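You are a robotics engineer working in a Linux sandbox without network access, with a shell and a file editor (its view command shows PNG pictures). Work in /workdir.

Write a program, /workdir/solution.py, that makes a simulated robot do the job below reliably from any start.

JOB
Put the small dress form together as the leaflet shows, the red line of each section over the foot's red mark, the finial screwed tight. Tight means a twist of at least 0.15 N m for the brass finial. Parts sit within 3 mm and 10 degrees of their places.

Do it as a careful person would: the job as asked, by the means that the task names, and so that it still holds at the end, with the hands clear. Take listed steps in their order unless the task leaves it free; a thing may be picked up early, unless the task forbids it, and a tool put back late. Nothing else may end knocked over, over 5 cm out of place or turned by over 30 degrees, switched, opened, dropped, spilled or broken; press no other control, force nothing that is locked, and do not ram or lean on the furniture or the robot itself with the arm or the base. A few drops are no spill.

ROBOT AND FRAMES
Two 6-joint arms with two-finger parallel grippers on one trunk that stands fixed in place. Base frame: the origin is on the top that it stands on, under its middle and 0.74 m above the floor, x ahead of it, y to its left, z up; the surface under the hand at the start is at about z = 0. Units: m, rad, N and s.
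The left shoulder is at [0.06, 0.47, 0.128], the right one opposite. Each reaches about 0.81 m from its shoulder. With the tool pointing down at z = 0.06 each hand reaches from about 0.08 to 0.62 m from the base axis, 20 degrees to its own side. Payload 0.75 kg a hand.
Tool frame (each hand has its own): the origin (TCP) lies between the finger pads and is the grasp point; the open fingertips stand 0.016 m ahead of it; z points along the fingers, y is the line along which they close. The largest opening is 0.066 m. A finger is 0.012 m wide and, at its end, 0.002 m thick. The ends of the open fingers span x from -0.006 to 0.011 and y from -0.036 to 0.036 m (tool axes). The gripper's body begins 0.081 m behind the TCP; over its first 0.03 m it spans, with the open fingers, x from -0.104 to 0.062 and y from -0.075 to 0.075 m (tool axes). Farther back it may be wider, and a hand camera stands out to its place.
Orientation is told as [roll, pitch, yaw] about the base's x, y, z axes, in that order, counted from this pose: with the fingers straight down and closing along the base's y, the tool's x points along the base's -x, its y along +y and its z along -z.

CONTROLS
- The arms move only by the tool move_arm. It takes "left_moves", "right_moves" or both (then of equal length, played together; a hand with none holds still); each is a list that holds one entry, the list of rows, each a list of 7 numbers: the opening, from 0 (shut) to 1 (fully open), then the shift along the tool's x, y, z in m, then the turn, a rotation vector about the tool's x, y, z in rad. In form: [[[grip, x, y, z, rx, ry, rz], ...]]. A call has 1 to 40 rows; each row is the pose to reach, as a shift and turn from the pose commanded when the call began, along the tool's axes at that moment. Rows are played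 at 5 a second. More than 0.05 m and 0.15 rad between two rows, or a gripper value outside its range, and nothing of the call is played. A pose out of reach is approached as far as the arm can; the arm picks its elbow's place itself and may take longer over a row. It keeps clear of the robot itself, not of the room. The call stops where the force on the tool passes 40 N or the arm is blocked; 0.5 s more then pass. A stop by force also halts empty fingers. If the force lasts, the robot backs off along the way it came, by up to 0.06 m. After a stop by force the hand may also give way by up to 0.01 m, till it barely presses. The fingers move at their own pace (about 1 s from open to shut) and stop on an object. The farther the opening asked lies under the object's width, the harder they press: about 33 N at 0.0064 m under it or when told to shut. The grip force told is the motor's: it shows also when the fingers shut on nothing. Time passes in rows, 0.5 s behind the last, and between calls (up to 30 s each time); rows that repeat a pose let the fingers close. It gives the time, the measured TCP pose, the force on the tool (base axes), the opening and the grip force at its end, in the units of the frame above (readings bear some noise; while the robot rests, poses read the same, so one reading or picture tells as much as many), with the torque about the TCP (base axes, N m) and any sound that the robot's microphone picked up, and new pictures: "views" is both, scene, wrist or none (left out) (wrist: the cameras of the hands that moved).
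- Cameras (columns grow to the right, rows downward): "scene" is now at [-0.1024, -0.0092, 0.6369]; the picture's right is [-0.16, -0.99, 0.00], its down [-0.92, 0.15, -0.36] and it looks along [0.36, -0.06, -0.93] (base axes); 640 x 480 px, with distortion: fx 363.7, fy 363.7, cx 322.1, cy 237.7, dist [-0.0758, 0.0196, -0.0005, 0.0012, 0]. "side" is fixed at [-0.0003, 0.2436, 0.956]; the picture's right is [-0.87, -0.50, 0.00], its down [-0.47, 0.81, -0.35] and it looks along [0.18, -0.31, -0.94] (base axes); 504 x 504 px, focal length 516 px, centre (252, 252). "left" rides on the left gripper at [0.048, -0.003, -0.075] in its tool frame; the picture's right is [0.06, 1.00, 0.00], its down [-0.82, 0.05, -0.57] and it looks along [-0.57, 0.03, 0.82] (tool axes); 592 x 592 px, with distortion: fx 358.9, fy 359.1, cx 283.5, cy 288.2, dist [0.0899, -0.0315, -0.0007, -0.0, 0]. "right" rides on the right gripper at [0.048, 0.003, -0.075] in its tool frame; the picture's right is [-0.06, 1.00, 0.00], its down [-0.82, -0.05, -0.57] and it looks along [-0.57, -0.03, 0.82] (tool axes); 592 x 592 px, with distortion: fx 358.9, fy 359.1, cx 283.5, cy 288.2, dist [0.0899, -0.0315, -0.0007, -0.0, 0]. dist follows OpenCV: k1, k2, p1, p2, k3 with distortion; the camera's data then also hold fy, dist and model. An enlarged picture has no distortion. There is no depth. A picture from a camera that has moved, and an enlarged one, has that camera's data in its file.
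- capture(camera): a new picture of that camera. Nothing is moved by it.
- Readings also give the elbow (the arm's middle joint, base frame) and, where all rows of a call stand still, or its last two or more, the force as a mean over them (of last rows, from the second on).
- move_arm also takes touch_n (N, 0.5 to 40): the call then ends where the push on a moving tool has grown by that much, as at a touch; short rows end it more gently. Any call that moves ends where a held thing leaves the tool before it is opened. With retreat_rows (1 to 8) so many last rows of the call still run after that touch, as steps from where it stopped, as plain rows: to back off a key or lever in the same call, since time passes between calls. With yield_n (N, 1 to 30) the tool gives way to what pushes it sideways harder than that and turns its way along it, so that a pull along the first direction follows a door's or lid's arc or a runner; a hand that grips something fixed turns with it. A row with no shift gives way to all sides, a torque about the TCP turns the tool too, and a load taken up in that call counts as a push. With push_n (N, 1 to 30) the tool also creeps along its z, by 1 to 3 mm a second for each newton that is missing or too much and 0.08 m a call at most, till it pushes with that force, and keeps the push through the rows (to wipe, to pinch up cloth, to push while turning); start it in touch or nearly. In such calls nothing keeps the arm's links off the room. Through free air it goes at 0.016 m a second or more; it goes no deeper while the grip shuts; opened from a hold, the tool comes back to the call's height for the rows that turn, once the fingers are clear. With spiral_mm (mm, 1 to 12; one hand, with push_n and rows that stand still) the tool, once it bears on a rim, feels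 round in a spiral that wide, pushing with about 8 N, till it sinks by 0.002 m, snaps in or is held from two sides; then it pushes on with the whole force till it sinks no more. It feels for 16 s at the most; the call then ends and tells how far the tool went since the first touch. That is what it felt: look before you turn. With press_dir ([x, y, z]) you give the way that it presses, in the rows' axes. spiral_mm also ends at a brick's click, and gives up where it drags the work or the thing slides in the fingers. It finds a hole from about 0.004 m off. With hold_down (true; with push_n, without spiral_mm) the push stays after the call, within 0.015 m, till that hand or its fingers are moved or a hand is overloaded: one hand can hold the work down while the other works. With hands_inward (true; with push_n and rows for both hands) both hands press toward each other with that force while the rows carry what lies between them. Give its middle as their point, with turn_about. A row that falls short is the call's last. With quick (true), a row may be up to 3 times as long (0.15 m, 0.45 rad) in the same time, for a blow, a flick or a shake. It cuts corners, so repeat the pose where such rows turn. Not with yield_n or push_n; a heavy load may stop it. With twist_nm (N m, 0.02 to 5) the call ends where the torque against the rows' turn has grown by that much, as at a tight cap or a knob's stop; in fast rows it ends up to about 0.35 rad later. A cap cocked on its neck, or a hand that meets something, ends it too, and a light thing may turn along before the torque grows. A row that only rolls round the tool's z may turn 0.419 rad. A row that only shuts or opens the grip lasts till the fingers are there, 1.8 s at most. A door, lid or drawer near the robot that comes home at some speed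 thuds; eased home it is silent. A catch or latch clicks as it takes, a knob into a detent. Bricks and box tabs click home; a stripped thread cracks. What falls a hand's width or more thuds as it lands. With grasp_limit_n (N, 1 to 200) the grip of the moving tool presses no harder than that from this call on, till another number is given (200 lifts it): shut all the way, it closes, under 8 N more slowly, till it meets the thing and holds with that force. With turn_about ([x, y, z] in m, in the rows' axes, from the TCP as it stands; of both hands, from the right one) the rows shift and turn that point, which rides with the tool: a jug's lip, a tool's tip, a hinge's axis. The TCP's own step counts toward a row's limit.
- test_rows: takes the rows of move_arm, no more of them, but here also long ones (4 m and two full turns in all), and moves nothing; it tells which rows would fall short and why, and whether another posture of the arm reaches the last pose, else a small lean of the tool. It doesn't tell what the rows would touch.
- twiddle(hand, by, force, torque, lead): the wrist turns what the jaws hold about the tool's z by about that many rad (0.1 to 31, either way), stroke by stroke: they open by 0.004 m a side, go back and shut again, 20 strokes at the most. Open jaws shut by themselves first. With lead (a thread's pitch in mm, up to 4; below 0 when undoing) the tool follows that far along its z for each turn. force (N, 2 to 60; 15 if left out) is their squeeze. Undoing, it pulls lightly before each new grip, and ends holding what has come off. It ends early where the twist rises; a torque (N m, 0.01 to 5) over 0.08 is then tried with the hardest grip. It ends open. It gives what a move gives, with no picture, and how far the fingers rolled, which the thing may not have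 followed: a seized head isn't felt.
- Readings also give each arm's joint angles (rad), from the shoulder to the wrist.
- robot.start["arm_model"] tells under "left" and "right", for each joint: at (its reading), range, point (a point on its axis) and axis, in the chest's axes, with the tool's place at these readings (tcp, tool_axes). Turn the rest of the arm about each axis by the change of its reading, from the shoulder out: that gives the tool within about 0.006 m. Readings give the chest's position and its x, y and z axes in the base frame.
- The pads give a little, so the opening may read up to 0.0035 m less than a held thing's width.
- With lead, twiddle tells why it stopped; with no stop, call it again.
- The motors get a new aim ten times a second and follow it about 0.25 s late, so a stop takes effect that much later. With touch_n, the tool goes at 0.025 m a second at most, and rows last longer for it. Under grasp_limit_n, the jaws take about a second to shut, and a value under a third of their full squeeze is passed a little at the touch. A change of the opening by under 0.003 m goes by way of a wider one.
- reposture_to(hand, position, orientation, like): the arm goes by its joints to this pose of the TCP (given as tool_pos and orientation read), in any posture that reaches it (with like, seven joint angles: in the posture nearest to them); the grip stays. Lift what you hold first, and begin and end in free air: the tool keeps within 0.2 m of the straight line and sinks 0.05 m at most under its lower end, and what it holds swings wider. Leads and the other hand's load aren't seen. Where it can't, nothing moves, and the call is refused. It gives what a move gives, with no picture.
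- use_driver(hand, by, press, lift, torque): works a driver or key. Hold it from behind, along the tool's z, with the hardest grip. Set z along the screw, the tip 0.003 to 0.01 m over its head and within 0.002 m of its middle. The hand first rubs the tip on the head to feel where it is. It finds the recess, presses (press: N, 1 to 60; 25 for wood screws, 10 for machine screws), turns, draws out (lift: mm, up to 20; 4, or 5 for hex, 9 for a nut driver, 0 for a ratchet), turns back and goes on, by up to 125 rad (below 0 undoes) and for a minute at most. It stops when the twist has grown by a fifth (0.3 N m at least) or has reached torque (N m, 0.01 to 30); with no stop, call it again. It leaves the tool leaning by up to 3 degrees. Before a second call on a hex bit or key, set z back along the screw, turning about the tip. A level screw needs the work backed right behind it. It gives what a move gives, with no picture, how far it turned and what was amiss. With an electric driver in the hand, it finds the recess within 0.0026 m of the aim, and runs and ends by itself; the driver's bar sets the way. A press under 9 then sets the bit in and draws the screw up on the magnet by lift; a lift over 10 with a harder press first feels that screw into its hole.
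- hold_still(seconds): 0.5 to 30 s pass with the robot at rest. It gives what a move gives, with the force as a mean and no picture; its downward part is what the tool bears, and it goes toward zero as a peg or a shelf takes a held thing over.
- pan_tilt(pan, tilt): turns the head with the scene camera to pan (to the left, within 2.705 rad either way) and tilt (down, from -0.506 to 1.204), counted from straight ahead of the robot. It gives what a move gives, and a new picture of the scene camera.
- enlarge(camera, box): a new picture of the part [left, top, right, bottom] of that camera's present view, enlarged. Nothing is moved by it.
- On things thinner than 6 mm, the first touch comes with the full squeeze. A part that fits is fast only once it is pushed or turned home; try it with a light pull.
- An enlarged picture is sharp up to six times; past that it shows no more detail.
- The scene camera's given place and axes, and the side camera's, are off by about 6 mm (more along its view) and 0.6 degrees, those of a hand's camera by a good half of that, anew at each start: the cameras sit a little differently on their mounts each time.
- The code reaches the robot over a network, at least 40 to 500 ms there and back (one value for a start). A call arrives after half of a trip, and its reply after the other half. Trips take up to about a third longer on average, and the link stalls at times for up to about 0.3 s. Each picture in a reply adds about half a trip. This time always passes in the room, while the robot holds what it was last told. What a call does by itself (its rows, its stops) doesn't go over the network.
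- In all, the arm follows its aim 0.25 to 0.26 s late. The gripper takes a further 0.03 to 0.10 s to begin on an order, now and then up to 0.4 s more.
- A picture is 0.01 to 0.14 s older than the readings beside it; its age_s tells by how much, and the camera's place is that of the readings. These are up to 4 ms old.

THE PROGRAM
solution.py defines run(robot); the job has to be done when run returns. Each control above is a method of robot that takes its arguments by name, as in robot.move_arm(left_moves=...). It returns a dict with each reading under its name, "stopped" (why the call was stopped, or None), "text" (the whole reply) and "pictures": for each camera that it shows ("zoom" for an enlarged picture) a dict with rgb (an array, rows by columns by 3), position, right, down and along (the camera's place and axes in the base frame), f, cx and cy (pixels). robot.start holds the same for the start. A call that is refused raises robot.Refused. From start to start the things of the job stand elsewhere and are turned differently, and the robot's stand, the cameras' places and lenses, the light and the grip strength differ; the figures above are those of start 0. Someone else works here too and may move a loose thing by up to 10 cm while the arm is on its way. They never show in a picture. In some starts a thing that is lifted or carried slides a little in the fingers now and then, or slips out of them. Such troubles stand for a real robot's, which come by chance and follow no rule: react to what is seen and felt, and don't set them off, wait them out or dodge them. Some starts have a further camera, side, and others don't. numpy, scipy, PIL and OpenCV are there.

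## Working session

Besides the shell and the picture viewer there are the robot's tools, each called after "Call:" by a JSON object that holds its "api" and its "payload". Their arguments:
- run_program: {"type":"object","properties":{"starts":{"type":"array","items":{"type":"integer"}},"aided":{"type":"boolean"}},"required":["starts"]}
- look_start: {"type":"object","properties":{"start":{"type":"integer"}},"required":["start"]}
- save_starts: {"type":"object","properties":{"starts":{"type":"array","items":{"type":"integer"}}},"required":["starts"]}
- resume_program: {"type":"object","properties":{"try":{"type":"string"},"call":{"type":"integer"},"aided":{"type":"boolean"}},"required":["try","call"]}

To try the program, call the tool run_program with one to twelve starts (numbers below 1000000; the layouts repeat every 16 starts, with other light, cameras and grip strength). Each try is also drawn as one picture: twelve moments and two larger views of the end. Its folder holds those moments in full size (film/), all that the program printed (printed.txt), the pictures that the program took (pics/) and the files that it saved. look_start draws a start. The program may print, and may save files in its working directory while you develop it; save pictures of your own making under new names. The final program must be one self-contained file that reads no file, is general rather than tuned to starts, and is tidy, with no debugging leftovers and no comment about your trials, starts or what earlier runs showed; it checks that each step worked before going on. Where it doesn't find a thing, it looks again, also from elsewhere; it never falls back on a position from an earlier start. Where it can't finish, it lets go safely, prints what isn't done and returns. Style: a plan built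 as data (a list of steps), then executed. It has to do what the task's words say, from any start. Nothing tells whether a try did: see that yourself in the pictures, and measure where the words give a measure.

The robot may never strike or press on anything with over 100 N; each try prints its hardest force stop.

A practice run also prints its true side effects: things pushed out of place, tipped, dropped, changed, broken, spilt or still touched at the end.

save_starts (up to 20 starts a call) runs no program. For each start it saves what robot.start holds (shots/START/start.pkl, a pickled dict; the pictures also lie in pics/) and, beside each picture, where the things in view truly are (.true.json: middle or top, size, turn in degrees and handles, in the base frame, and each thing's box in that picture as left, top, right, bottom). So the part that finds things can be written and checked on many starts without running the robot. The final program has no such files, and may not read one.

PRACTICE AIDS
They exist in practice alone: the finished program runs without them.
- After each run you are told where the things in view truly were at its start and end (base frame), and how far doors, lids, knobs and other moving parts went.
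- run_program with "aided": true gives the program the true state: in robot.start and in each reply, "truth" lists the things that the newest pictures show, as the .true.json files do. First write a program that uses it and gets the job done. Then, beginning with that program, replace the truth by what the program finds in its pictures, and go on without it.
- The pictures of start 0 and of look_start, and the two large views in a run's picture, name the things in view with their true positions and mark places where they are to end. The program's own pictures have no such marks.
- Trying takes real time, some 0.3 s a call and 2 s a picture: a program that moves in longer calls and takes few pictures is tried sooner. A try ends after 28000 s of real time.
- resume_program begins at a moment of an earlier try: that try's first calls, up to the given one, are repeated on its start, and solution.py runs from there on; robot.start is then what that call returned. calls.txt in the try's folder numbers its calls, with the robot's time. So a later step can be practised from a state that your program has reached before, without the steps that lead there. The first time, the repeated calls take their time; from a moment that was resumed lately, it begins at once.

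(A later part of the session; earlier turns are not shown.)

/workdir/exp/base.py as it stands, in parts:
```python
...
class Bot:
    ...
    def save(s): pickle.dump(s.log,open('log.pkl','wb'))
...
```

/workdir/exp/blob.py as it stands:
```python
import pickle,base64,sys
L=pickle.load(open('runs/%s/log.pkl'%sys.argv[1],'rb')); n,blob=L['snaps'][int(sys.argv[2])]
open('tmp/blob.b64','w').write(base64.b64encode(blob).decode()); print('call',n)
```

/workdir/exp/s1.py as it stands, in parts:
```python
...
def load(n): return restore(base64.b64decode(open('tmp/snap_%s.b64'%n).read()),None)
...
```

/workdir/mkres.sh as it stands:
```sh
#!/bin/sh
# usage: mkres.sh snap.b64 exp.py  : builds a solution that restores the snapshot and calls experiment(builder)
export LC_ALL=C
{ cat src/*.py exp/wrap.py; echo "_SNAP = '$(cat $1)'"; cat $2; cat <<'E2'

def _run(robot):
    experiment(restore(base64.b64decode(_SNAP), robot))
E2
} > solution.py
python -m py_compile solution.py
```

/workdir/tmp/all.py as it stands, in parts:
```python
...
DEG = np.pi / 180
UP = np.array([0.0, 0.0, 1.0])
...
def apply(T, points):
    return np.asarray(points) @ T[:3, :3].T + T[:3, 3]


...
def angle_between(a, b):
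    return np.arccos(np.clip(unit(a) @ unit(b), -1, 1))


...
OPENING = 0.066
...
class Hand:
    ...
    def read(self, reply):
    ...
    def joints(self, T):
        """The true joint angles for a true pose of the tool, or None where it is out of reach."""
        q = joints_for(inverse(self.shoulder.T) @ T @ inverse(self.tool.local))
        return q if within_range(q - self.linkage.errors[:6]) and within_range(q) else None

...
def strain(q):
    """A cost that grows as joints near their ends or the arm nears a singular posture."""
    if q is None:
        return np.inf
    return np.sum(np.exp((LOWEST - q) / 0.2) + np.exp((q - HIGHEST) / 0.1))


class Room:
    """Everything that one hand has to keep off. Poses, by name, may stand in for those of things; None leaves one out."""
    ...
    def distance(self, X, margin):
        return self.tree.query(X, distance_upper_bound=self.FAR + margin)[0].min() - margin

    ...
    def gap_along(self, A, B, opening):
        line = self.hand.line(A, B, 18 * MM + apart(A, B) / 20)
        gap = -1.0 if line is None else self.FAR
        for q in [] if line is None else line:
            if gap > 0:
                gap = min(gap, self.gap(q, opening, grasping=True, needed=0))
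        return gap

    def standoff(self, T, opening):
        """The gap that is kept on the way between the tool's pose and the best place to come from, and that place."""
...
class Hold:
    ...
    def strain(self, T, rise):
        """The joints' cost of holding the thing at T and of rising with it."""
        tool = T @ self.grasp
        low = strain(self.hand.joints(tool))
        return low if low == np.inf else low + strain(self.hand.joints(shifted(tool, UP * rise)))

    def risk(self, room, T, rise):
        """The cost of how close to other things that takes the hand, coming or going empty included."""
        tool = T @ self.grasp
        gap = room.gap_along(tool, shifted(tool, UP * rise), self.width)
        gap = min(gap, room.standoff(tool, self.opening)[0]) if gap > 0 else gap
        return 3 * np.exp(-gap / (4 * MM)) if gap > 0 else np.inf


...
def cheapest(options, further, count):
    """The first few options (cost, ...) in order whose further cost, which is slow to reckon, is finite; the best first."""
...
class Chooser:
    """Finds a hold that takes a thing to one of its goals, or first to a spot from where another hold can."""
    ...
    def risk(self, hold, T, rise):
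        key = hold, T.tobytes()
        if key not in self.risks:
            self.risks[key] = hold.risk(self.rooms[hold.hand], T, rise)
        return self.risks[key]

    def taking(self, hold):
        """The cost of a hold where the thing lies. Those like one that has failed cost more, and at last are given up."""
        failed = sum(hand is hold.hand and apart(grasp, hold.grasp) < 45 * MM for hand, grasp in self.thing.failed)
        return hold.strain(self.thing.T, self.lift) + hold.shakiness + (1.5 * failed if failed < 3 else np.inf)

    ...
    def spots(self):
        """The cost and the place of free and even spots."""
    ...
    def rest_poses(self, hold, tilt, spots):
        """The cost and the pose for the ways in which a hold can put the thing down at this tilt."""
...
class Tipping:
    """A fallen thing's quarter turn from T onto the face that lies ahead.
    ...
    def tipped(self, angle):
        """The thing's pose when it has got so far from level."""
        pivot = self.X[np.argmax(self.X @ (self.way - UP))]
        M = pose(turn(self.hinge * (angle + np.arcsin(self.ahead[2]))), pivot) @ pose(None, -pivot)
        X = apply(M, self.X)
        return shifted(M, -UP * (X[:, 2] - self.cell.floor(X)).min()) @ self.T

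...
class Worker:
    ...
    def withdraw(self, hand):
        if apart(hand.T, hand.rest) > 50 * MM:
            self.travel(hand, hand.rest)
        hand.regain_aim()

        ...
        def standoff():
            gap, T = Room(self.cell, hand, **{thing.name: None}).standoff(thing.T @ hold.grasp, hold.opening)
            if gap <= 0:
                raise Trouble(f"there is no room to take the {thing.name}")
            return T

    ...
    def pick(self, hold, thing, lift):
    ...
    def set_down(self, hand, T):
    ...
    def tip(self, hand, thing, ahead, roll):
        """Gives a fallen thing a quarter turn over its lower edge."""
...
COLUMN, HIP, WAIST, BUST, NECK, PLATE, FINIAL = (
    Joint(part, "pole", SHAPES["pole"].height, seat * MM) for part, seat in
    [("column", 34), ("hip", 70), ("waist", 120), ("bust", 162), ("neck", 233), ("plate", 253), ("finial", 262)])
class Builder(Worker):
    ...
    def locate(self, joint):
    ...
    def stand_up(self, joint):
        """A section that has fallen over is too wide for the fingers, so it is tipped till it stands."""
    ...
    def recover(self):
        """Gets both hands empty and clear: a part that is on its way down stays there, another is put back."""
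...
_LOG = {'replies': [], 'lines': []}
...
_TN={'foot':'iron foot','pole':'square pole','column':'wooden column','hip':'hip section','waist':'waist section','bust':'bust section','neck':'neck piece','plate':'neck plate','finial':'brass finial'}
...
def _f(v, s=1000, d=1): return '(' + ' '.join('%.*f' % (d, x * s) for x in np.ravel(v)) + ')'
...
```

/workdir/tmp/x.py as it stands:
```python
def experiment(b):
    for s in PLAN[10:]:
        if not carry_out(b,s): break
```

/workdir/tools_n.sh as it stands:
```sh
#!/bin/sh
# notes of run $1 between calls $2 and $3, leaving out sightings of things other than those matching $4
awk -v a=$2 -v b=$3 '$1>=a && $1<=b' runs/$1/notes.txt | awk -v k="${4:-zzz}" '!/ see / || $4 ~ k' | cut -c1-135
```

```bash
cd /workdir && export LC_ALL=C OMP_NUM_THREADS=1 && cat > exp/x_knock.py <<'E'
def tr(name):
    for r in _LOG['replies'][::-1]:
      for e in r[2].get('truth') or []:
        if e['name']==_TN[name]: return '%s tilt %s yaw %s'%(e['centre'],e.get('tilt'),e['yaw'])
def knock(b,J,ahead,seed):
    t=b.things[J.part]; rng=np.random.default_rng(seed); ahead=np.array(ahead,float)
    rooms={h:Room(b.cell,h,**{t.name:None}) for h in b.hands}
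    def feasible(T):
        tp=Tipping(b.cell,t,T,ahead)
        if rooms[b.hands[0]].distance(apply(tp.tipped(90*DEG),t.shape.cloud),0)<.02: return
        for h in b.hands:
            for roll in (1,-1):
                tools=tp.tools(roll)
                if max(strain(h.joints(x)) for x in tools)<1 and min(rooms[h].gap_along(A,B,OPENING) for A,B in zip(tools,tools[1:]))>.003 and rooms[h].standoff(tools[-1],OPENING)[0]>0: return h,roll
    if not feasible(t.T):
        ch=Chooser(b.cell,t); holds=cheapest([(ch.taking(h)+abs(h.grasp[2,2]+1),h) for h in ch.holds],lambda h: ch.risk(h,t.T,.04),5); hold=holds[0][1]
        P=[T for c,T in ch.rest_poses(hold,0,ch.spots()) if c<2.5]
        T=next(P[i] for i in rng.permutation(len(P)) if feasible(P[i]) and ch.risk(hold,P[i],.04)<1)
        b.pick(hold,t,.04); b.set_down(hold.hand,T); b.withdraw(hold.hand)
    h,roll=feasible(t.T); b.tip(h,t,ahead,roll); b.locate(J)
    print('knocked',t.name,_f(t.middle,d=0),'%.0f'%(angle_between(t.T[:3,2],UP)/DEG),tr(t.name))
def up(b,J):
    t=b.things[J.part]
    for k in range(3):
        try: b.locate(J); b.stand_up(J); break
        except Trouble as e: print('T',e); b.recover()
    print('up',t.name,_f(t.middle,d=0),'%.0f'%(angle_between(t.T[:3,2],UP)/DEG),tr(t.name),len(_LOG['replies']))
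E
cat exp/x_knock.py > tmp/x.py; cat >> tmp/x.py <<'E'
def experiment(b):
    up(b,BUST); knock(b,BUST,[0,1,0],0); up(b,BUST); knock(b,BUST,[0,-1,0],1); up(b,BUST)
E
python exp/blob.py 020_start53 8 && ./mkres.sh tmp/blob.b64 tmp/x.py
```

```text
call 194
```

Call:
{"api": "resume_program", "payload": {"try": "020_start53", "call": 194, "aided": true}}

```text
start 53: the program ran to its end; ended at 1165 s after 285 calls; force stops 0; side effects: none; picture: runs/027_start53/film.png
truly, at the start (base frame, m): iron foot middle [0.139, -0.035, 0.02], turned 104.0 degrees; square pole middle [0.195, -0.315, 0.028], turned 84.0 degrees; wooden column middle [0.175, -0.216, 0.026], turned -84.0 degrees; hip section middle [0.288, 0.21, 0.033], turned -113.0 degrees; waist section middle [0.05, 0.207, 0.029], turned -132.0 degrees; bust section middle [0.19, 0.118, 0.035], turned -23.0 degrees; neck piece middle [0.25, -0.106, 0.01], turned 94.0 degrees; neck plate middle [-0.002, 0.343, 0.005], turned 77.0 degrees; brass finial middle [0.108, 0.118, 0.023], turned 95.0 degrees; pole board middle [0.203, -0.255, 0.011], turned -96.0 degrees; dress form leaflet middle [0.554, -0.198, 0.133], turned -92.0 degrees; section board middle [0.164, 0.206, 0.004], turned -94.0 degrees; yellow t-shirt middle [0.372, -0.494, 0.009], its own corners (two of the hem, then the upper outer ends) [[0.438, -0.373, 0.002], [0.431, -0.375, 0.016], [0.509, -0.475, 0.009], [0.518, -0.485, 0.01]], the middle of its top edge [0.276, -0.397, 0.023], 32% lying open; pink scarf middle [0.395, 0.458, 0.018], its own corners [[0.434, 0.433, 0.001], [0.495, 0.54, 0.001], [0.3, 0.551, 0.001], [0.266, 0.391, 0.001]], 37% lying open
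truly, at the end (base frame, m): iron foot middle [0.139, -0.035, 0.02], turned 104.0 degrees; square pole middle [0.139, -0.035, 0.146], turned -166.0 degrees; hip section middle [0.137, -0.035, 0.105], turned 104.0 degrees; waist section middle [0.14, -0.035, 0.151], turned 104.0 degrees; bust section middle [0.353, 0.275, 0.023], turned -90.0 degrees; neck piece middle [0.25, -0.106, 0.01], turned 94.0 degrees; neck plate middle [-0.002, 0.343, 0.005], turned 77.0 degrees; brass finial middle [0.129, 0.129, 0.023], turned 98.0 degrees; pink scarf middle [0.395, 0.458, 0.018], its own corners [[0.434, 0.433, 0.001], [0.495, 0.539, 0.001], [0.3, 0.551, 0.001], [0.266, 0.391, 0.001]], 37% lying open; yellow t-shirt middle [0.372, -0.494, 0.009], its own corners (two of the hem, then the upper outer ends) [[0.438, -0.373, 0.002], [0.431, -0.375, 0.016], [0.509, -0.475, 0.009], [0.518, -0.485, 0.01]], the middle of its top edge [0.276, -0.397, 0.023], 32% lying open; pole board middle [0.203, -0.255, 0.011], turned -96.0 degrees; dress form leaflet middle [0.554, -0.198, 0.133], turned -92.0 degrees; section board middle [0.179, 0.22, 0.004], turned -90.0 degrees
up bust (171 59 36) 0 [0.166, 0.061, 0.036] tilt 0 yaw -23.0 23
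knocked bust (346 220 27) 88 [0.339, 0.223, 0.027] tilt 89 yaw 151.0
up bust (433 350 35) 0 [0.425, 0.353, 0.036] tilt 0 yaw 142.0 172
knocked bust (329 224 29) 88 [0.322, 0.227, 0.029] tilt 88 yaw -65.0
T the bust can't be pushed to a better place
T the bust can't be pushed to a better place
T the bust can't be pushed to a better place
up bust (492 -300 36) 100 [0.353, 0.275, 0.023] tilt 113 yaw -90.0 285
calls 285 real 906s cpu 135s troubles 3
```

```bash
cd /workdir && export LC_ALL=C OMP_NUM_THREADS=1 && grep -E "HELP_UP|TIP|SPIN|MAKE_ROOM|push |find |cand|TROUBLE|PICK|SET_DOWN|SEARCH" runs/027_start53/notes.txt | cut -c1-110
```

```text
  2 HELP_UP bust 3s
  2 TIP left bust   3s
 20    cand bust 0.95
 20   find bust True (172 58 36) tilt 0
 23 PICK  bust  61s
 34 SET_DOWN left  88s
 42 TIP left bust   122s
 61    cand bust 0.94
 61   find bust True (346 220 27) tilt 89
 66 HELP_UP bust 193s
 66 TIP left bust   194s
 85    cand bust 0.91
 85   find bust True (364 255 27) tilt 101
 85    cand finial 0.64
 86   find finial True (131 126 24) tilt 1
 89 HELP_UP bust 272s
 89 SPIN bust  274s
 89   push left (352.8 199.2 19.0) (0.4 0.6 -0.7) (19.4 25.4 0.0)
108    cand bust 0.94
108   find bust True (371 281 28) tilt 89
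111 HELP_UP bust 348s
111 SPIN bust  349s
111   push left (327.4 244.8 19.6) (0.3 0.6 -0.7) (4.3 9.1 0.0)
128    cand bust 0.91
128   find bust True (378 286 27) tilt 89
131 HELP_UP bust 406s
131 SPIN bust  408s
131   push left (330.6 253.7 19.6) (0.3 0.6 -0.7) (8.9 15.6 0.0)
148    cand bust 0.92
148   find bust True (389 294 27) tilt 89
151 HELP_UP bust 470s
151 TIP left bust   470s
169    cand bust 0.86
169   find bust True (432 350 37) tilt 0
172 PICK  bust  542s
180 SET_DOWN left  564s
188 TIP left bust   595s
209    cand bust 0.87
209   find bust True (330 224 28) tilt 89
214 HELP_UP bust 669s
214 TIP left bust   669s
230    cand bust 0.82
230   find bust True (346 237 24) tilt 99
233 HELP_UP bust 738s
233 TIP left bust   738s
252    cand bust 0.75
253   find bust True (357 245 25) tilt 114
253    cand finial 0.77
254   find finial True (134 127 25) tilt 1
254 HELP_UP bust 801s
254 SPIN bust  803s
254   push left (351.7 179.3 21.4) (-0.2 0.7 -0.7) (-8.2 30.9 0.0)
271    cand bust 0.78
272   find bust True (491 -298 38) tilt 100
275 HELP_UP bust 862s
275 MAKE_ROOM bust  862s
275 TROUBLE the bust can't be pushed to a better place
280 HELP_UP bust 880s
280 MAKE_ROOM bust  880s
280 TROUBLE the bust can't be pushed to a better place
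285 HELP_UP bust 901s
285 MAKE_ROOM bust  901s
285 TROUBLE the bust can't be pushed to a better place
```

View /workdir/runs/027_start53/film.png

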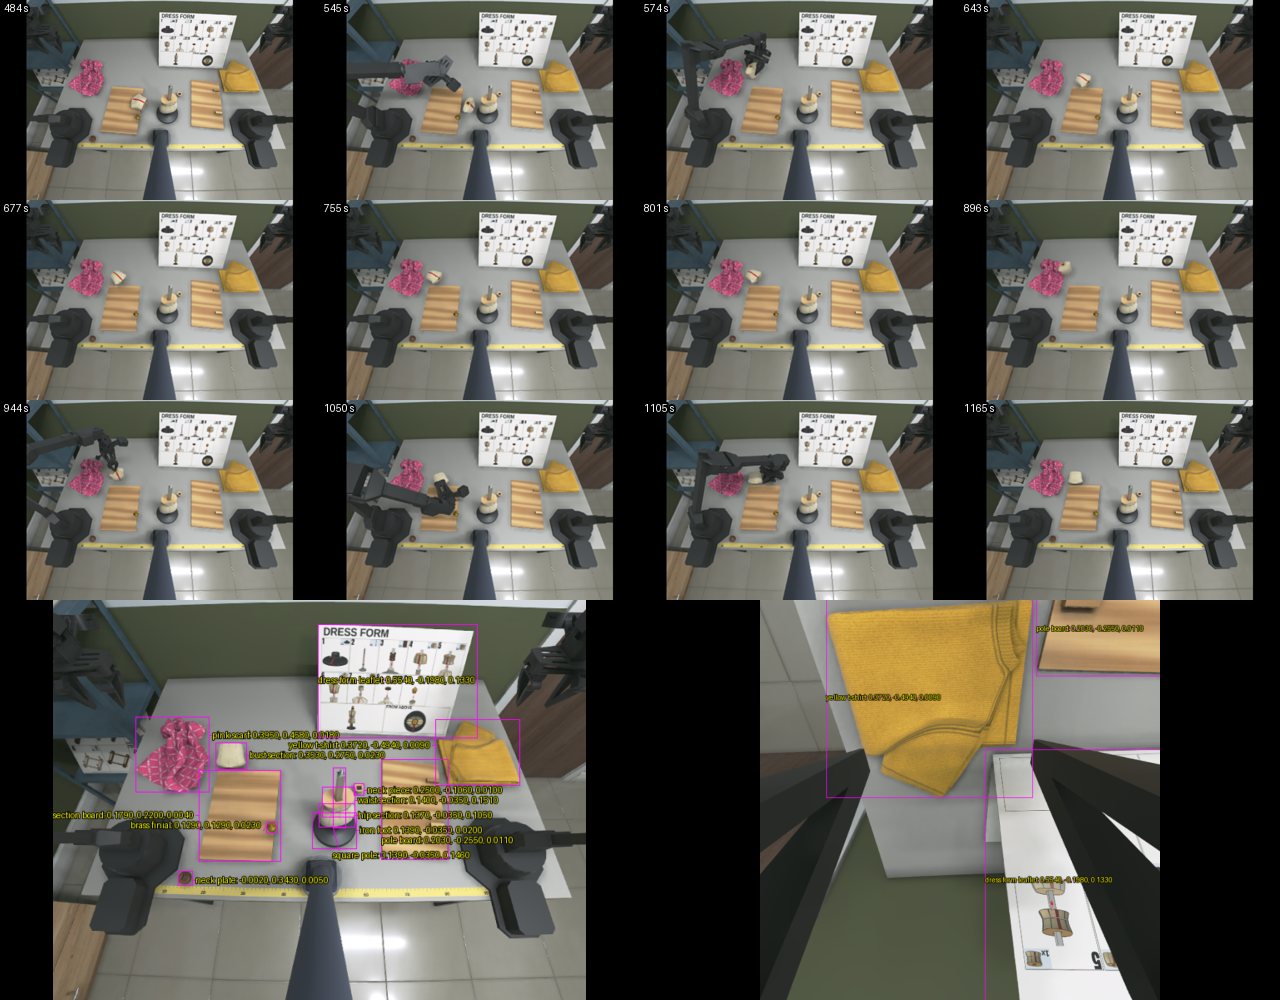

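```bash
cd /workdir && export LC_ALL=C OMP_NUM_THREADS=1 && ./tools_n.sh 027_start53 66 76 'bust|section' | grep -v front; ./tools_n.sh 027_start53 214 223 'bust|section'| grep -v front;  ./tools_n.sh 027_start53 233 243 'bust|section' | grep -v front; python - <<'E'
exec(open("exp/lib.py").read())
from PIL import Image
L=pickle.load(open('runs/027_start53/log.pkl','rb')); files=sorted(glob.glob('runs/027_start53/pics/[0-9]*.png')); out={}
for n,r in enumerate([x[2] for x in L['replies']],1):
    for c,p in r.get('pictures',{}).items(): f=next(f for f in files if f.endswith(c+'.png')); files.remove(f); out[n]=f
ks=[min(k for k in out if k>a) for a in (66,214,233)]; print(ks)
W=Image.new('RGB',(592*3,592))
for i,k in enumerate(ks): W.paste(Image.open(out[k]).convert('RGB'),(592*i,0))
W.resize((1332,444)).save('tmp/v.png')
E
```

```text
 66    see scene bust True 0.80 n115 d0.6 (0.0 0.0 -0.1)(0.1 -0.0 0.0)
 66    see scene section board True 0.90 n183 d0.3 (0.0 0.0 -0.0)(-0.0 0.0 -0.0)
 66 STAND_UP bust 193s
 66 HELP_UP bust 193s
 66 TIP left bust   194s
 67   grip left 66.0 -> 66.0
 68   move left 1 to (302 143 73) err (-0.0 -0.1 1.5)(-0.2 0.1 0.2) F (1 0 1)
 69    see hand bust True 0.77 n259 d0.7 first 0.76 (-0.3 0.1 0.4)(-0.0 -0.2 -0.0)
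 69    see hand section board True 0.91 n47 d0.6 (0.0 0.0 0.0)(-0.0 -0.0 -0.0)
 70   move left 1 to (324 181 45) err (-1.8 -3.8 2.3)(-0.4 -0.1 -0.5) F (-2 -6 5)
 71   move left 1 to (325 183 45) err (-0.8 -2.0 2.4)(-0.1 -0.3 -0.6) F (-1 -6 7)
 72   move left 1 to (326 184 45) err (0.1 -0.9 2.4)(-0.1 -0.2 -0.2) F (-2 -3 7)
 73   move left 1 to (326 185 45) err (0.7 -0.0 2.1)(-0.1 -0.2 -0.0) F (-2 -0 8)
 74   move left 1 to (370 264 57) err (1.8 4.2 -3.9)(0.5 0.3 0.4) F (-0 0 -1)
 75   grip left 66.0 -> 66.0
 76   move left 1 to (354 236 98) err (-0.2 0.9 -3.8)(0.3 0.3 0.1) F (-0 0 -0)
214    see scene bust True 0.84 n86 d0.7 (0.1 -0.3 -0.6)(0.0 -0.5 0.0)
214    see scene section board True 0.93 n156 d0.3 (0.0 0.0 -0.0)(-0.0 0.0 -0.0)
214 STAND_UP bust 669s
214 HELP_UP bust 669s
214 TIP left bust   669s
215   grip left 66.0 -> 65.7
216   move left 2 to (249 186 81) err (0.5 -0.0 0.8)(-0.2 -0.1 -0.0) F (-1 -2 -1)
217    see hand bust True 0.80 n211 d0.8 (-0.1 -0.2 -0.1)(0.0 -0.1 -0.0)
217    see hand section board True 0.88 n57 d0.5 (-0.0 -0.1 0.0)(-0.0 0.0 -0.0)
218   move left 1 to (293 206 52) err (0.5 -0.2 0.5)(-0.0 -0.1 0.0) F (0 -2 -0)
219   move left 1 to (365 241 60) err (-0.7 0.0 -0.8)(0.0 0.3 -0.1) F (1 -0 -1)
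220   grip left 66.0 -> 65.7
221   move left 1 to (337 227 105) err (0.4 -0.2 -0.5)(0.2 -0.0 -0.1) F (0 -1 -0)
222   move left 1 to (329 471 278) err (-0.7 0.6 0.1)(-0.1 -0.2 0.0) F (1 -0 1)
222 CHECK_TABLE 698s
233   move left 1 to (331 470 278) err (0.6 -0.1 0.7)(-0.0 -0.2 0.2) F (-0 -1 2)
233 HELP_UP bust 738s
233 TIP left bust   738s
234   grip left 66.0 -> 65.7
235   move left 1 to (266 202 74) err (0.2 -0.3 -0.0)(0.1 -0.1 -0.0) F (0 -2 -0)
236    see hand bust True 0.79 n222 d0.7 first 0.78 (-0.2 -0.1 -0.2)(0.2 -0.2 -0.1)
236    see hand section board True 0.96 n60 d0.5 (-0.0 -0.0 0.0)(-0.0 -0.0 -0.0)
237   move left 1 to (309 221 47) err (-0.4 -0.9 1.8)(-0.3 -0.2 -0.3) F (-1 1 2)
238   move left 1 to (310 221 47) err (0.6 -0.6 1.7)(-0.0 -0.2 -0.1) F (-0 2 2)
239   move left 1 to (310 221 47) err (0.6 -0.7 1.3)(0.0 -0.3 -0.2) F (-2 -1 5)
240   move left 1 to (310 221 47) err (0.6 -0.7 1.2)(-0.0 -0.3 -0.1) F (0 2 6)
241   move left 1 to (383 255 59) err (-2.0 0.6 -1.6)(-0.4 0.5 0.4) F (-1 3 -2)
242   grip left 66.0 -> 65.7
243   move left 1 to (353 243 103) err (-1.1 0.1 -1.5)(-0.3 0.4 0.2) F (-1 0 -1)
[69, 217, 236]
```

View /workdir/tmp/v.png

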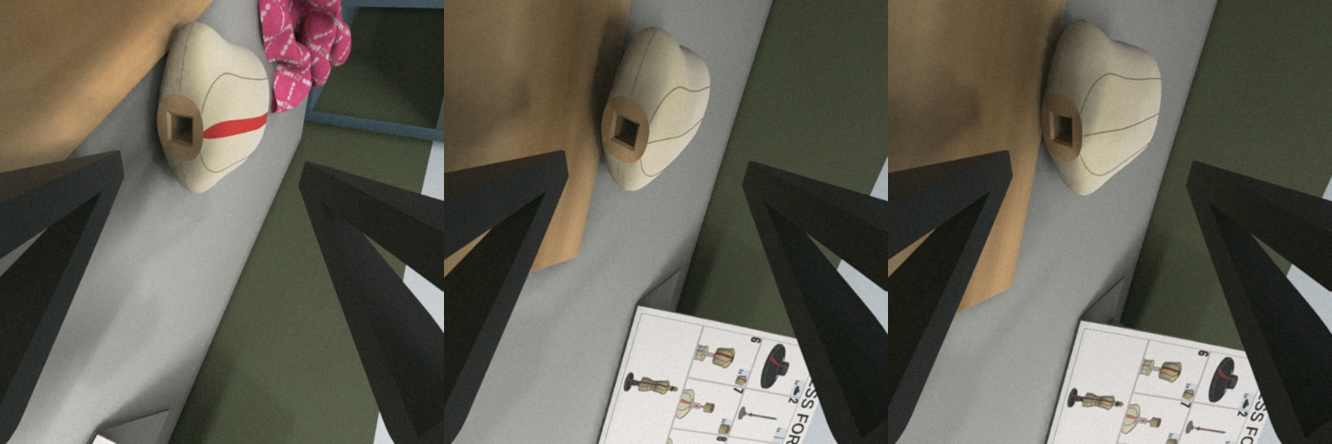

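```bash
cd /workdir && ls && wc -l src/*.py && cat build.sh && ls runs | tail -5
```

```text
__pycache__
build.sh
exp
mkres.sh
old
pics
runs
shots
solution.py
src
start0
tmp
tools_m.py
tools_n.sh
   120 src/a_head.py
   156 src/b_shapes.py
    93 src/bb_belief.py
    82 src/c_things.py
   218 src/e_fit.py
   121 src/f_find.py
   106 src/g_arm.py
   200 src/h_hand.py
   117 src/i_room.py
   240 src/j_cell.py
   243 src/k_holds.py
   347 src/m_work.py
   348 src/p_form.py
    46 src/z_plan.py
  2437 total
#!/bin/sh
export LC_ALL=C
if [ "$1" = final ]; then cat src/*.py > solution.py; else cat src/*.py $1 exp/wrap.py > solution.py; fi
python -m py_compile solution.py
023_start53
024_start53
025_start53
026_start61
027_start53
```

```bash
cd /workdir && cat src/a_head.py src/b_shapes.py src/bb_belief.py src/c_things.py
```

```text
"""Assembles the small dress form as its leaflet shows."""
import itertools
from collections.abc import Callable
from contextlib import suppress
from dataclasses import dataclass
from functools import cached_property

import cv2
import numpy as np
from scipy.interpolate import PchipInterpolator
from scipy.sparse.csgraph import dijkstra
from scipy.spatial import cKDTree
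from scipy.spatial.transform import Rotation

MM = 0.001
DEG = np.pi / 180
UP = np.array([0.0, 0.0, 1.0])


# ---------------------------------------------------------------- geometry

def turn(vector):
    return cv2.Rodrigues(np.asarray(vector, float))[0]


def turn_of(R):
    return Rotation.from_matrix(R).as_rotvec()


def about_x(angle):
    c, s = np.cos(angle), np.sin(angle)
    return np.array([[1, 0, 0], [0, c, -s], [0, s, c]])


def about_y(angle):
    c, s = np.cos(angle), np.sin(angle)
    return np.array([[c, 0, s], [0, 1, 0], [-s, 0, c]])


def about_z(angle):
    c, s = np.cos(angle), np.sin(angle)
    return np.array([[c, -s, 0], [s, c, 0], [0, 0, 1]])


def pose(R=None, p=(0, 0, 0)):
    T = np.eye(4)
    if R is not None:
        T[:3, :3] = R
    T[:3, 3] = p
    return T


def inverse(T):
    return pose(T[:3, :3].T, -T[:3, :3].T @ T[:3, 3])


def apply(T, points):
    return np.asarray(points) @ T[:3, :3].T + T[:3, 3]


def shifted(T, shift):
    return pose(T[:3, :3], T[:3, 3] + shift)


def nudged(T, twist):
    """T after a shift and a turn about its own origin, both in base axes."""
    return pose(turn(twist[3:]) @ T[:3, :3], T[:3, 3] + twist[:3])


def twist_between(A, B):
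    return np.r_[B[:3, 3] - A[:3, 3], turn_of(B[:3, :3] @ A[:3, :3].T)]


def norm(v):
    return np.linalg.norm(v, axis=-1)


def unit(v):
    v = np.asarray(v, float)
    return v / np.maximum(norm(v), 1e-12)[..., None]


def wrap(angle, period=2 * np.pi):
    return (angle + period / 2) % period - period / 2


def heading(v):
    return np.arctan2(v[1], v[0])


def level(angle):
    return np.array([np.cos(angle), np.sin(angle), 0.0])


def angle_between(a, b):
    return np.arccos(np.clip(unit(a) @ unit(b), -1, 1))


def swing(a, b):
    """The smallest rotation that takes direction a to direction b."""
    return turn(unit(np.cross(a, b)) * angle_between(a, b))


def lever(reach):
    """Carries a twist about one point over to a point that lies so far from it."""
    L = np.eye(6)
    L[:3, 3:] = np.cross(reach, np.eye(3))
    return L


def scatter(T, shift, tilt, about):
    """The covariance of T's twist, if it may shift along and turn about the axes of another pose."""
    G = lever(T[:3, 3] - about[:3, 3]) @ np.kron(np.eye(2), about[:3, :3])
    return G * np.r_[np.broadcast_to(shift, 3), np.broadcast_to(tilt, 3)] ** 2 @ G.T


def widest(covariance, reach):
    """The largest spread, in m, that a twist's covariance gives a point so far from its origin."""
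    L = lever(reach)[:3]
    return np.sqrt(np.linalg.eigvalsh(L @ covariance @ L.T)[-1])


# ---------------------------------------------------------------- shapes

def thinned(points, spacing):
    points = points.reshape(-1, 3)
    return points[np.unique(np.round(points / spacing), axis=0, return_index=True)[1]]


class Lathe:
    """A round or oval solid. Rings in mm: z, half width, then half depths to the front (-y) and the back."""

    def __init__(self, rings, sharp=(), power=2.0):
        rings = np.array([(list(r) + [r[1]] * 2)[:4] for r in rings], float) * MM
        breaks = sorted({0, len(rings) - 1, *sharp})
        self.power, self.skins, profile = power, [], []
        angles = np.linspace(0, 2 * np.pi, 96, endpoint=False)
        for first, last in zip(breaks, breaks[1:]):
            part = rings[first:last + 1]
            along = np.r_[0, np.cumsum(norm(np.diff(part[:, :2], axis=0)))]
            dense = PchipInterpolator(along, part)(np.linspace(0, along[-1], int(along[-1] / MM) + 3))
            points = self.surface(dense, angles)
            around = np.roll(points, -1, 1) - np.roll(points, 1, 1)
            self.skins.append((points, unit(np.cross(around, np.gradient(points, axis=0))), unit(around)))
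            profile.append(dense)
        self.profile = np.vstack(profile)
        below = [np.tile(-UP, (len(angles), 1))] + [skin[1][-1] for skin in self.skins]
        above = [skin[1][0] for skin in self.skins] + [np.tile(UP, (len(angles), 1))]
        rims = [(skin[0][0], skin[2][0]) for skin in self.skins] + [(self.skins[-1][0][-1], self.skins[-1][2][-1])]
        self.edges = np.vstack([np.stack([*rim, a, b], 1) for rim, a, b in zip(rims, below, above)])
        wide = self.profile.max(0)
        self.box = np.array([[-wide[1], -wide[2], rings[0, 0]], [wide[1], wide[3], rings[-1, 0]]])

    def surface(self, rings, angles):
        c, s = np.cos(angles), np.sin(angles)
        scale = (abs(c) ** self.power + abs(s) ** self.power) ** (-1 / self.power)
        x, y = rings[:, 1:2] * c * scale, np.where(s < 0, rings[:, 2:3], rings[:, 3:4]) * s * scale
        return np.stack([x, y, rings[:, :1] + 0 * x], -1)

    def depth(self, X):
        """About how deep points lie inside; negative outside."""
        x, y, z = np.moveaxis(X, -1, 0)
        wide, front, back = (np.interp(z, self.profile[:, 0], self.profile[:, k]) for k in (1, 2, 3))
        deep = np.where(y < 0, front, back)
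        radius = (abs(x / wide) ** self.power + abs(y / deep) ** self.power) ** (1 / self.power)
        return np.minimum((1 - radius) * deep, np.minimum(z - self.box[0, 2], self.box[1, 2] - z))

    def outline(self, eye):
        """Points where the smooth sides turn away from the eye, and the outline's direction there."""
        found = []
        for points, normals, _ in self.skins:
            facing = np.sum(normals * (eye - points), -1)
            for axis in (0, 1):
                beside = np.roll(facing, -1, axis)
                cross = facing * beside < 0
                if axis == 0:
                    cross[-1] = False
                t = (facing[cross] / (facing[cross] - beside[cross]))[:, None]
                X, N = (a[cross] * (1 - t) + np.roll(a, -1, axis)[cross] * t for a in (points, normals))
                found.append(np.stack([X, unit(np.cross(N, eye - X)), N, N], 1))
        return np.vstack(found)

    def cloud(self, spacing):
        """Points on the convex hull."""
        z, sizes = self.profile[:, 0], self.profile[:, 1:]
        heights = np.linspace(z[0], z[-1], int(np.ptp(z) / MM) + 2)
        t = (heights[:, None, None] - z[:, None]) / (z - z[:, None] + 1e-12)
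        chords = sizes[:, None] + t[..., None] * (sizes - sizes[:, None])
        hull = np.c_[heights, np.where((abs(t - 0.5) < 0.501)[..., None], chords, 0).max((1, 2))]
        ends = [hull[k] * [1, s, s, s] for k in (0, -1) for s in np.arange(0, 1, MM / hull[k, 1])]
        return thinned(self.surface(np.vstack([hull, ends]), np.arange(0, 2 * np.pi, 0.02)), spacing)


class Prism:
    """A solid of rectangular rings in mm: z and a half width, or z, x0, x1, y0, y1."""

    def __init__(self, rings, hollow=False):
        self.rings = np.array([r if len(r) == 5 else (r[0], -r[1], r[1], -r[1], r[1]) for r in rings], float) * MM
        corners = np.array([[(x0, y0, z), (x1, y0, z), (x1, y1, z), (x0, y1, z)] for z, x0, x1, y0, y1 in self.rings])
        around = np.roll(corners, -1, 1) - corners
        sides = unit(np.cross(around[:-1], np.diff(corners, axis=0))) * (-1 if hollow else 1)
        faces = np.concatenate([np.tile(-UP, (1, 4, 1)), sides, np.tile(UP, (1, 4, 1))])
        lines = [(corners[i, k], around[i, k], faces[i, k], faces[i + 1, k])
                 for i in range(len(corners)) for k in range(4)]
        if not hollow:
            lines += [(corners[i, k], corners[i + 1, k] - corners[i, k], sides[i, k - 1], sides[i, k])
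                      for i in range(len(sides)) for k in range(4)]
        self.edges = np.array([(start + run * (j + 0.5) / n, unit(run), a, b) for start, run, a, b in lines
                               for n in [int(np.clip(norm(run) / MM, 1, 150))] for j in range(n)])
        self.corners, self.box = corners, np.array([corners.min((0, 1)), corners.max((0, 1))])

    def side_depth(self, X):
        x, y, z = np.moveaxis(X, -1, 0)
        x0, x1, y0, y1 = (np.interp(z, self.rings[:, 0], self.rings[:, k]) for k in (1, 2, 3, 4))
        return np.minimum(np.minimum(x - x0, x1 - x), np.minimum(y - y0, y1 - y))

    def depth(self, X):
        return np.minimum(self.side_depth(X), np.minimum(X[..., 2] - self.box[0, 2], self.box[1, 2] - X[..., 2]))

    def outline(self, eye):
        return np.zeros((0, 4, 3))

    def cloud(self, spacing):
        """Points on the faces."""
        c = self.corners
        sides = [(c[i, k - 1], c[i, k], c[i + 1, k], c[i + 1, k - 1]) for i in range(len(c) - 1) for k in range(4)]
        points = []
        for a, b, d, e in [c[0], c[-1], *sides]:
            u = np.linspace(0, 1, int(max(norm(b - a), norm(d - e)) / spacing) + 2)[:, None, None]
            v = np.linspace(0, 1, int(norm(e - a) / spacing) + 2)[:, None]
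            points.append(((a + u * (b - a)) * (1 - v) + (e + u * (d - e)) * v).reshape(-1, 3))
        return thinned(np.vstack(points), spacing / 2)


class Shape:
    """Solids with perhaps a square hole along z and a red line down the front of the first solid."""

    def __init__(self, solids, hole=None, red=0.0, spacing=2.5 * MM):
        self.solids, self.hole, self.red = solids, hole, np.zeros((0, 4, 3))
        edges = [s.edges for s in solids] + ([hole.edges] if hole else [])
        if red:
            angles = -np.pi / 2 + np.array([-red, 0, red])
            band = solids[0].surface(solids[0].profile, angles)
            run = unit(np.gradient(band, axis=0))
            normal = unit(np.cross([1, 0, 0], run[:, 1]))
            left, self.red, right = (np.stack([band[:, k], run[:, k], normal, normal], 1) for k in range(3))
            edges += [left, right]
        self.edges = np.vstack(edges)
        self.box = np.array([np.min([s.box[0] for s in solids], 0), np.max([s.box[1] for s in solids], 0)])
        self.middle = self.box.mean(0)
        self.corners = np.array(list(itertools.product(*self.box.T)))
        self.height = self.box[1, 2]
        self.cloud = np.vstack([s.cloud(spacing) for s in solids])

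    def facing(self, eye):
        """The edges and outlines that face the eye: rows of point, direction and the normals of both faces."""
        toward = unit(eye - self.edges[:, 0])
        front = np.sum(self.edges[:, 2:] * toward[:, None], -1).max(1) > 0.05
        return np.vstack([self.edges[front]] + [s.outline(eye) for s in self.solids])

    def hides(self, X, eye, margin):
        """Which of the points lie behind this shape, grown by the margin, as seen from the eye."""
        hidden = np.zeros(len(X), bool)
        ray = eye - X + 1e-9
        steps = np.linspace(0.1, 1, 18) ** 2
        for solid in self.solids:
            ends = (solid.box + [[-margin], [margin]] - X[:, None]) / ray[:, None]
            near, far = np.maximum(ends.min(1).max(1), 0), np.minimum(ends.max(1).min(1), 1)
            rows = np.flatnonzero((far > near) & ~hidden)
            if len(rows):
                P = X[rows, None] + ray[rows, None] * (near[rows, None] + (far - near)[rows, None] * steps)[..., None]
                depth = solid.depth(P)
                if self.hole and margin < 0:
                    depth = np.minimum(depth, -self.hole.side_depth(P))
                hidden[rows] = depth.max(1) > -margin
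        return hidden


# ---------------------------------------------------------------- what is believed of all poses

class Frame:
    """A pose that rides on its parent's. Its unknowns are a twist in its own axes."""
    size = 6

    def __init__(self, local, parent=None):
        self.local, self.parent = local, parent

    @property
    def T(self):
        return self.local if self.parent is None else self.parent.T @ self.local

    def slopes(self):
        return np.kron(np.eye(2), self.T[:3, :3])

    def nudge(self, step):
        self.local = self.local @ pose(turn(step[3:]), step[:3])


class Belief:
    """A Kalman filter over the errors of the arms and cameras and the poses of the things."""

    def __init__(self):
        self.slots, self.P = {}, np.zeros((0, 0))

    def add(self, frame, spreads=0.0):
        self.slots[frame] = slice(len(self.P), len(self.P) + frame.size)
        self.P = np.pad(self.P, (0, frame.size))
        self.fade(frame, 0, spreads)
        return frame

    def slopes(self, frame, seen_from=None):
        """How the frame's twist, or its twist relative to another frame, changes with the unknowns."""
        J, origin = np.zeros((6, len(self.P))), frame.T[:3, 3]
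        for link, sign in ((frame, 1), (seen_from, -1)):
            while link:
                J[:, self.slots[link]] += sign * lever(origin - link.T[:3, 3]) @ link.slopes()
                link = link.parent
        return J

    def covariance(self, frame, seen_from=None):
        J = self.slopes(frame, seen_from)
        return J @ self.P @ J.T

    def doubt(self, frame, seen_from, point):
        """The largest spread, in m, of a point of the frame relative to the other frame."""
        return widest(self.covariance(frame, seen_from), frame.T[:3, :3] @ point)

    def loosen(self, frame, shift, tilt, about):
        own = frame.slopes()
        self.P[self.slots[frame], self.slots[frame]] += own.T @ scatter(frame.T, shift, tilt, about) @ own

    def fade(self, frame, kept, spreads=0.0):
        """Lets what is known of the frame give way to fresh errors of these spreads."""
        slot = self.slots[frame]
        self.P[slot] *= kept
        self.P[:, slot] *= kept
        self.P[slot, slot] += np.eye(frame.size) * np.square(spreads) * (1 - kept ** 2)

    def put(self, frame, T, parent=None):
        """Forgets what was known of the frame, and sets its pose."""
        self.fade(frame, 0)
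        frame.parent, frame.local = parent, T if parent is None else inverse(parent.T) @ T

    def attach(self, frame, parent):
        """Lets the frame ride on another parent from now on."""
        F, T = np.eye(len(self.P)), frame.T
        F[self.slots[frame]] = frame.slopes().T @ self.slopes(frame, parent)
        self.P = F @ self.P @ F.T
        frame.parent, frame.local = parent, T if parent is None else inverse(parent.T) @ T

    def fuse(self, frame, seen_from, T, weight, pull=0.0):
        """Takes in that the frame lies at T, or a pull away, were the other frame right. The weight may be singular."""
        relative = T if seen_from is None else inverse(seen_from.T) @ T
        moved = np.zeros(len(self.P))
        for _ in range(3):
            J = self.slopes(frame, seen_from)
            gain = self.P @ J.T @ np.linalg.inv(np.eye(6) + weight @ J @ self.P @ J.T)
            miss = twist_between(frame.T, relative if seen_from is None else seen_from.T @ relative)
            step = gain @ (weight @ (miss + J @ moved) + pull) - moved
            for link, slot in self.slots.items():
                link.nudge(step[slot])
            moved += step
        self.P = self.P - gain @ weight @ J @ self.P
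        self.P = (self.P + self.P.T) / 2

    def pin(self, frame, seen_from, T, shift, tilt, about):
        """Takes in that the frame lies at T, to within these spreads along and about the axes of another pose."""
        G = np.linalg.inv(lever(frame.T[:3, 3] - about[:3, 3]) @ np.kron(np.eye(2), about[:3, :3]))
        self.fuse(frame, seen_from, T, G.T / np.r_[np.broadcast_to(shift, 3), np.broadcast_to(tilt, 3)] ** 2 @ G)


# ---------------------------------------------------------------- the things on the table
# Each has z up its axis from its underside, and its front (the red line) toward -y.

def bored(rings, sharp=(), power=2.0, red=0.0, floor=None):
    top = rings[-1][0]
    mouth = [(0, 7.9), (1.5, 6.4)] if floor is None else [(floor, 6.4)]
    return Shape([Lathe(rings, sharp, power)], Prism([*mouth, (top - 1.5, 6.4), (top, 7.9)], hollow=True), red)


SHAPES = {
    "foot": bored([(0, 57.7), (7.8, 58), (12, 55.1), (15.7, 38.1), (21.6, 21.8), (25.9, 17.9), (40, 18)],
                  sharp=(1, 2, 5), red=0.1, floor=12),
    "pole": Shape([Prism([(0, 4.5), (3, 6), (258.2, 6), (261.8, 3.1)]), Lathe([(30, 17), (34, 17)]),
                   Lathe([(261.8, 2.9), (272.3, 2.9)])]),
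    "column": bored([(0, 16), (3.8, 16), (7, 12.5), (12, 14.2), (18, 14.8), (24, 14.3), (29, 12.2), (32, 16), (36, 16)],
                    sharp=(1, 2, 6, 7)),
    "hip": bored([(0, 43.1, 26.7, 28.1), (9.9, 43.2, 26.5, 28.8), (19.8, 43.2, 26.5, 29), (29.7, 42, 26.2, 25.4),
                  (39.5, 39.4, 25.5, 23.3), (50, 35.1, 24.1, 23.6)], power=2.34, red=0.09),
    "waist": bored([(0, 35.1, 24.1, 23.5), (8.9, 31.6, 22.7, 19.8), (18.8, 29.6, 21.9, 19.9), (29.7, 31, 22.6, 20.7),
                    (42, 34.1, 24.9, 22.1)], power=2.34, red=0.09),
    "bust": bored([(0, 34.1, 24.9, 22), (9.9, 36, 29.1, 22.6), (21.8, 37.4, 32, 23.4), (33.6, 39, 30.3, 23.6),
                   (44.5, 41.5, 25.3, 22.7), (52.4, 45.1, 21, 19.7), (57.4, 44.4, 18.5, 18.2), (62.3, 39.5, 16.5, 16.7),
                   (66.3, 31.6, 15.3, 15.6), (71, 16.9, 14, 14.6)], power=2.34, red=0.09),
    "neck": bored([(0, 13.5), (10, 12.6), (20, 13.6)]),
    "plate": bored([(0, 15), (0.8, 15.9), (8, 16), (9, 15)], sharp=(1, 2)),
    "finial": Shape([Lathe([(0, 9.7), (3, 10), (5.3, 8.1), (9, 11.4), (13, 13.4), (17, 13.1), (20, 13.2), (23, 10.3),
                            (26, 6), (30.4, 2.3)], sharp=(1, 2))]),
    "section board": Shape([Prism([(0.3, -95, 95, -135, 135), (7.8, -95, 95, -135, 135)])], spacing=4 * MM),
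    "pole board": Shape([Prism([(0.3, -85, 85, -145, 145), (7.8, -85, 85, -145, 145)])], spacing=4 * MM),
    "leaflet": Shape([Prism([(0, -210, 210, -95, -94), (265, -210, 210, 52, 53)])], spacing=8 * MM),
}
RESTS = Shape([Prism([(z + end, -20, 20, -20, -6) for end in (-6, 6)]) for z in (78.5, 214.5)])  # in the pole's frame

# Brightness, redness and yellowness as logarithms relative to the table's: lowest and highest.
COLOURS = {
    "black": ((-2.0, -0.14, -0.13), (-0.35, 0.04, 0.05)),
    "wood": ((-0.4, 0.12, 0.18), (0.5, 0.25, 0.34)),
    "canvas": ((-0.55, -0.01, 0.065), (0.45, 0.09, 0.17)),
    "dark wood": ((-1.2, 0.14, 0.06), (-0.3, 0.45, 0.33)),
    "brass": ((-1.0, 0.13, 0.38), (0.4, 0.4, 1.5)),
    "red": ((-1.2, 0.5, -0.2), (0.3, 2.0, 0.3)),
    "paper": ((0.25, -0.06, -0.14), (1.2, 0.06, 0.06)),
    "steel": ((-0.7, -0.08, -0.1), (0.8, 0.05, 0.04)),
}


@dataclass
class Looks:
    """The colour that marks a thing and all that it shows, the tilts it can rest in and its turns to try (degrees)."""
    mark: str
    colours: tuple
    tilts: tuple
    turns: range


BOARD = Looks("wood", ("wood", "canvas"), (0,), range(0, 180, 2))
SECTION = Looks("canvas", ("canvas", "wood", "red", "black"), (0, 90, -90, 180), range(0, 360, 18))
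TURNED_WOOD = Looks("dark wood", ("dark wood", "black"), (0, 90), range(0, 180, 18))
LOOKS = {
    "foot": Looks("black", ("black", "red"), (0,), range(0, 360, 10)),
    "pole": Looks("brass", ("steel", "brass"), (90,), range(0, 360, 2)),
    "bust": SECTION, "hip": SECTION, "waist": SECTION, "column": TURNED_WOOD, "plate": TURNED_WOOD,
    "finial": Looks("brass", ("brass",), (0, 76, 139), range(0, 360, 24)),
    "neck": Looks("canvas", ("canvas", "wood", "black"), (0, 90), range(0, 180, 18)),
    "section board": BOARD, "pole board": BOARD,
    "leaflet": Looks("paper", ("paper",), (0,), range(-150, -30, 3)),
}
FLAT = ("foot", "section board", "pole board", "leaflet")
TABLE = np.array([[-0.07, -0.55], [0.66, 0.55]])


class Thing(Frame):
    def __init__(self, name):
        super().__init__(np.eye(4))
        self.name, self.shape, self.looks = name, SHAPES[name], LOOKS[name]
        self.found, self.front, self.failed = False, 0.0, []

    @property
    def middle(self):
        return apply(self.T, self.shape.middle)
```

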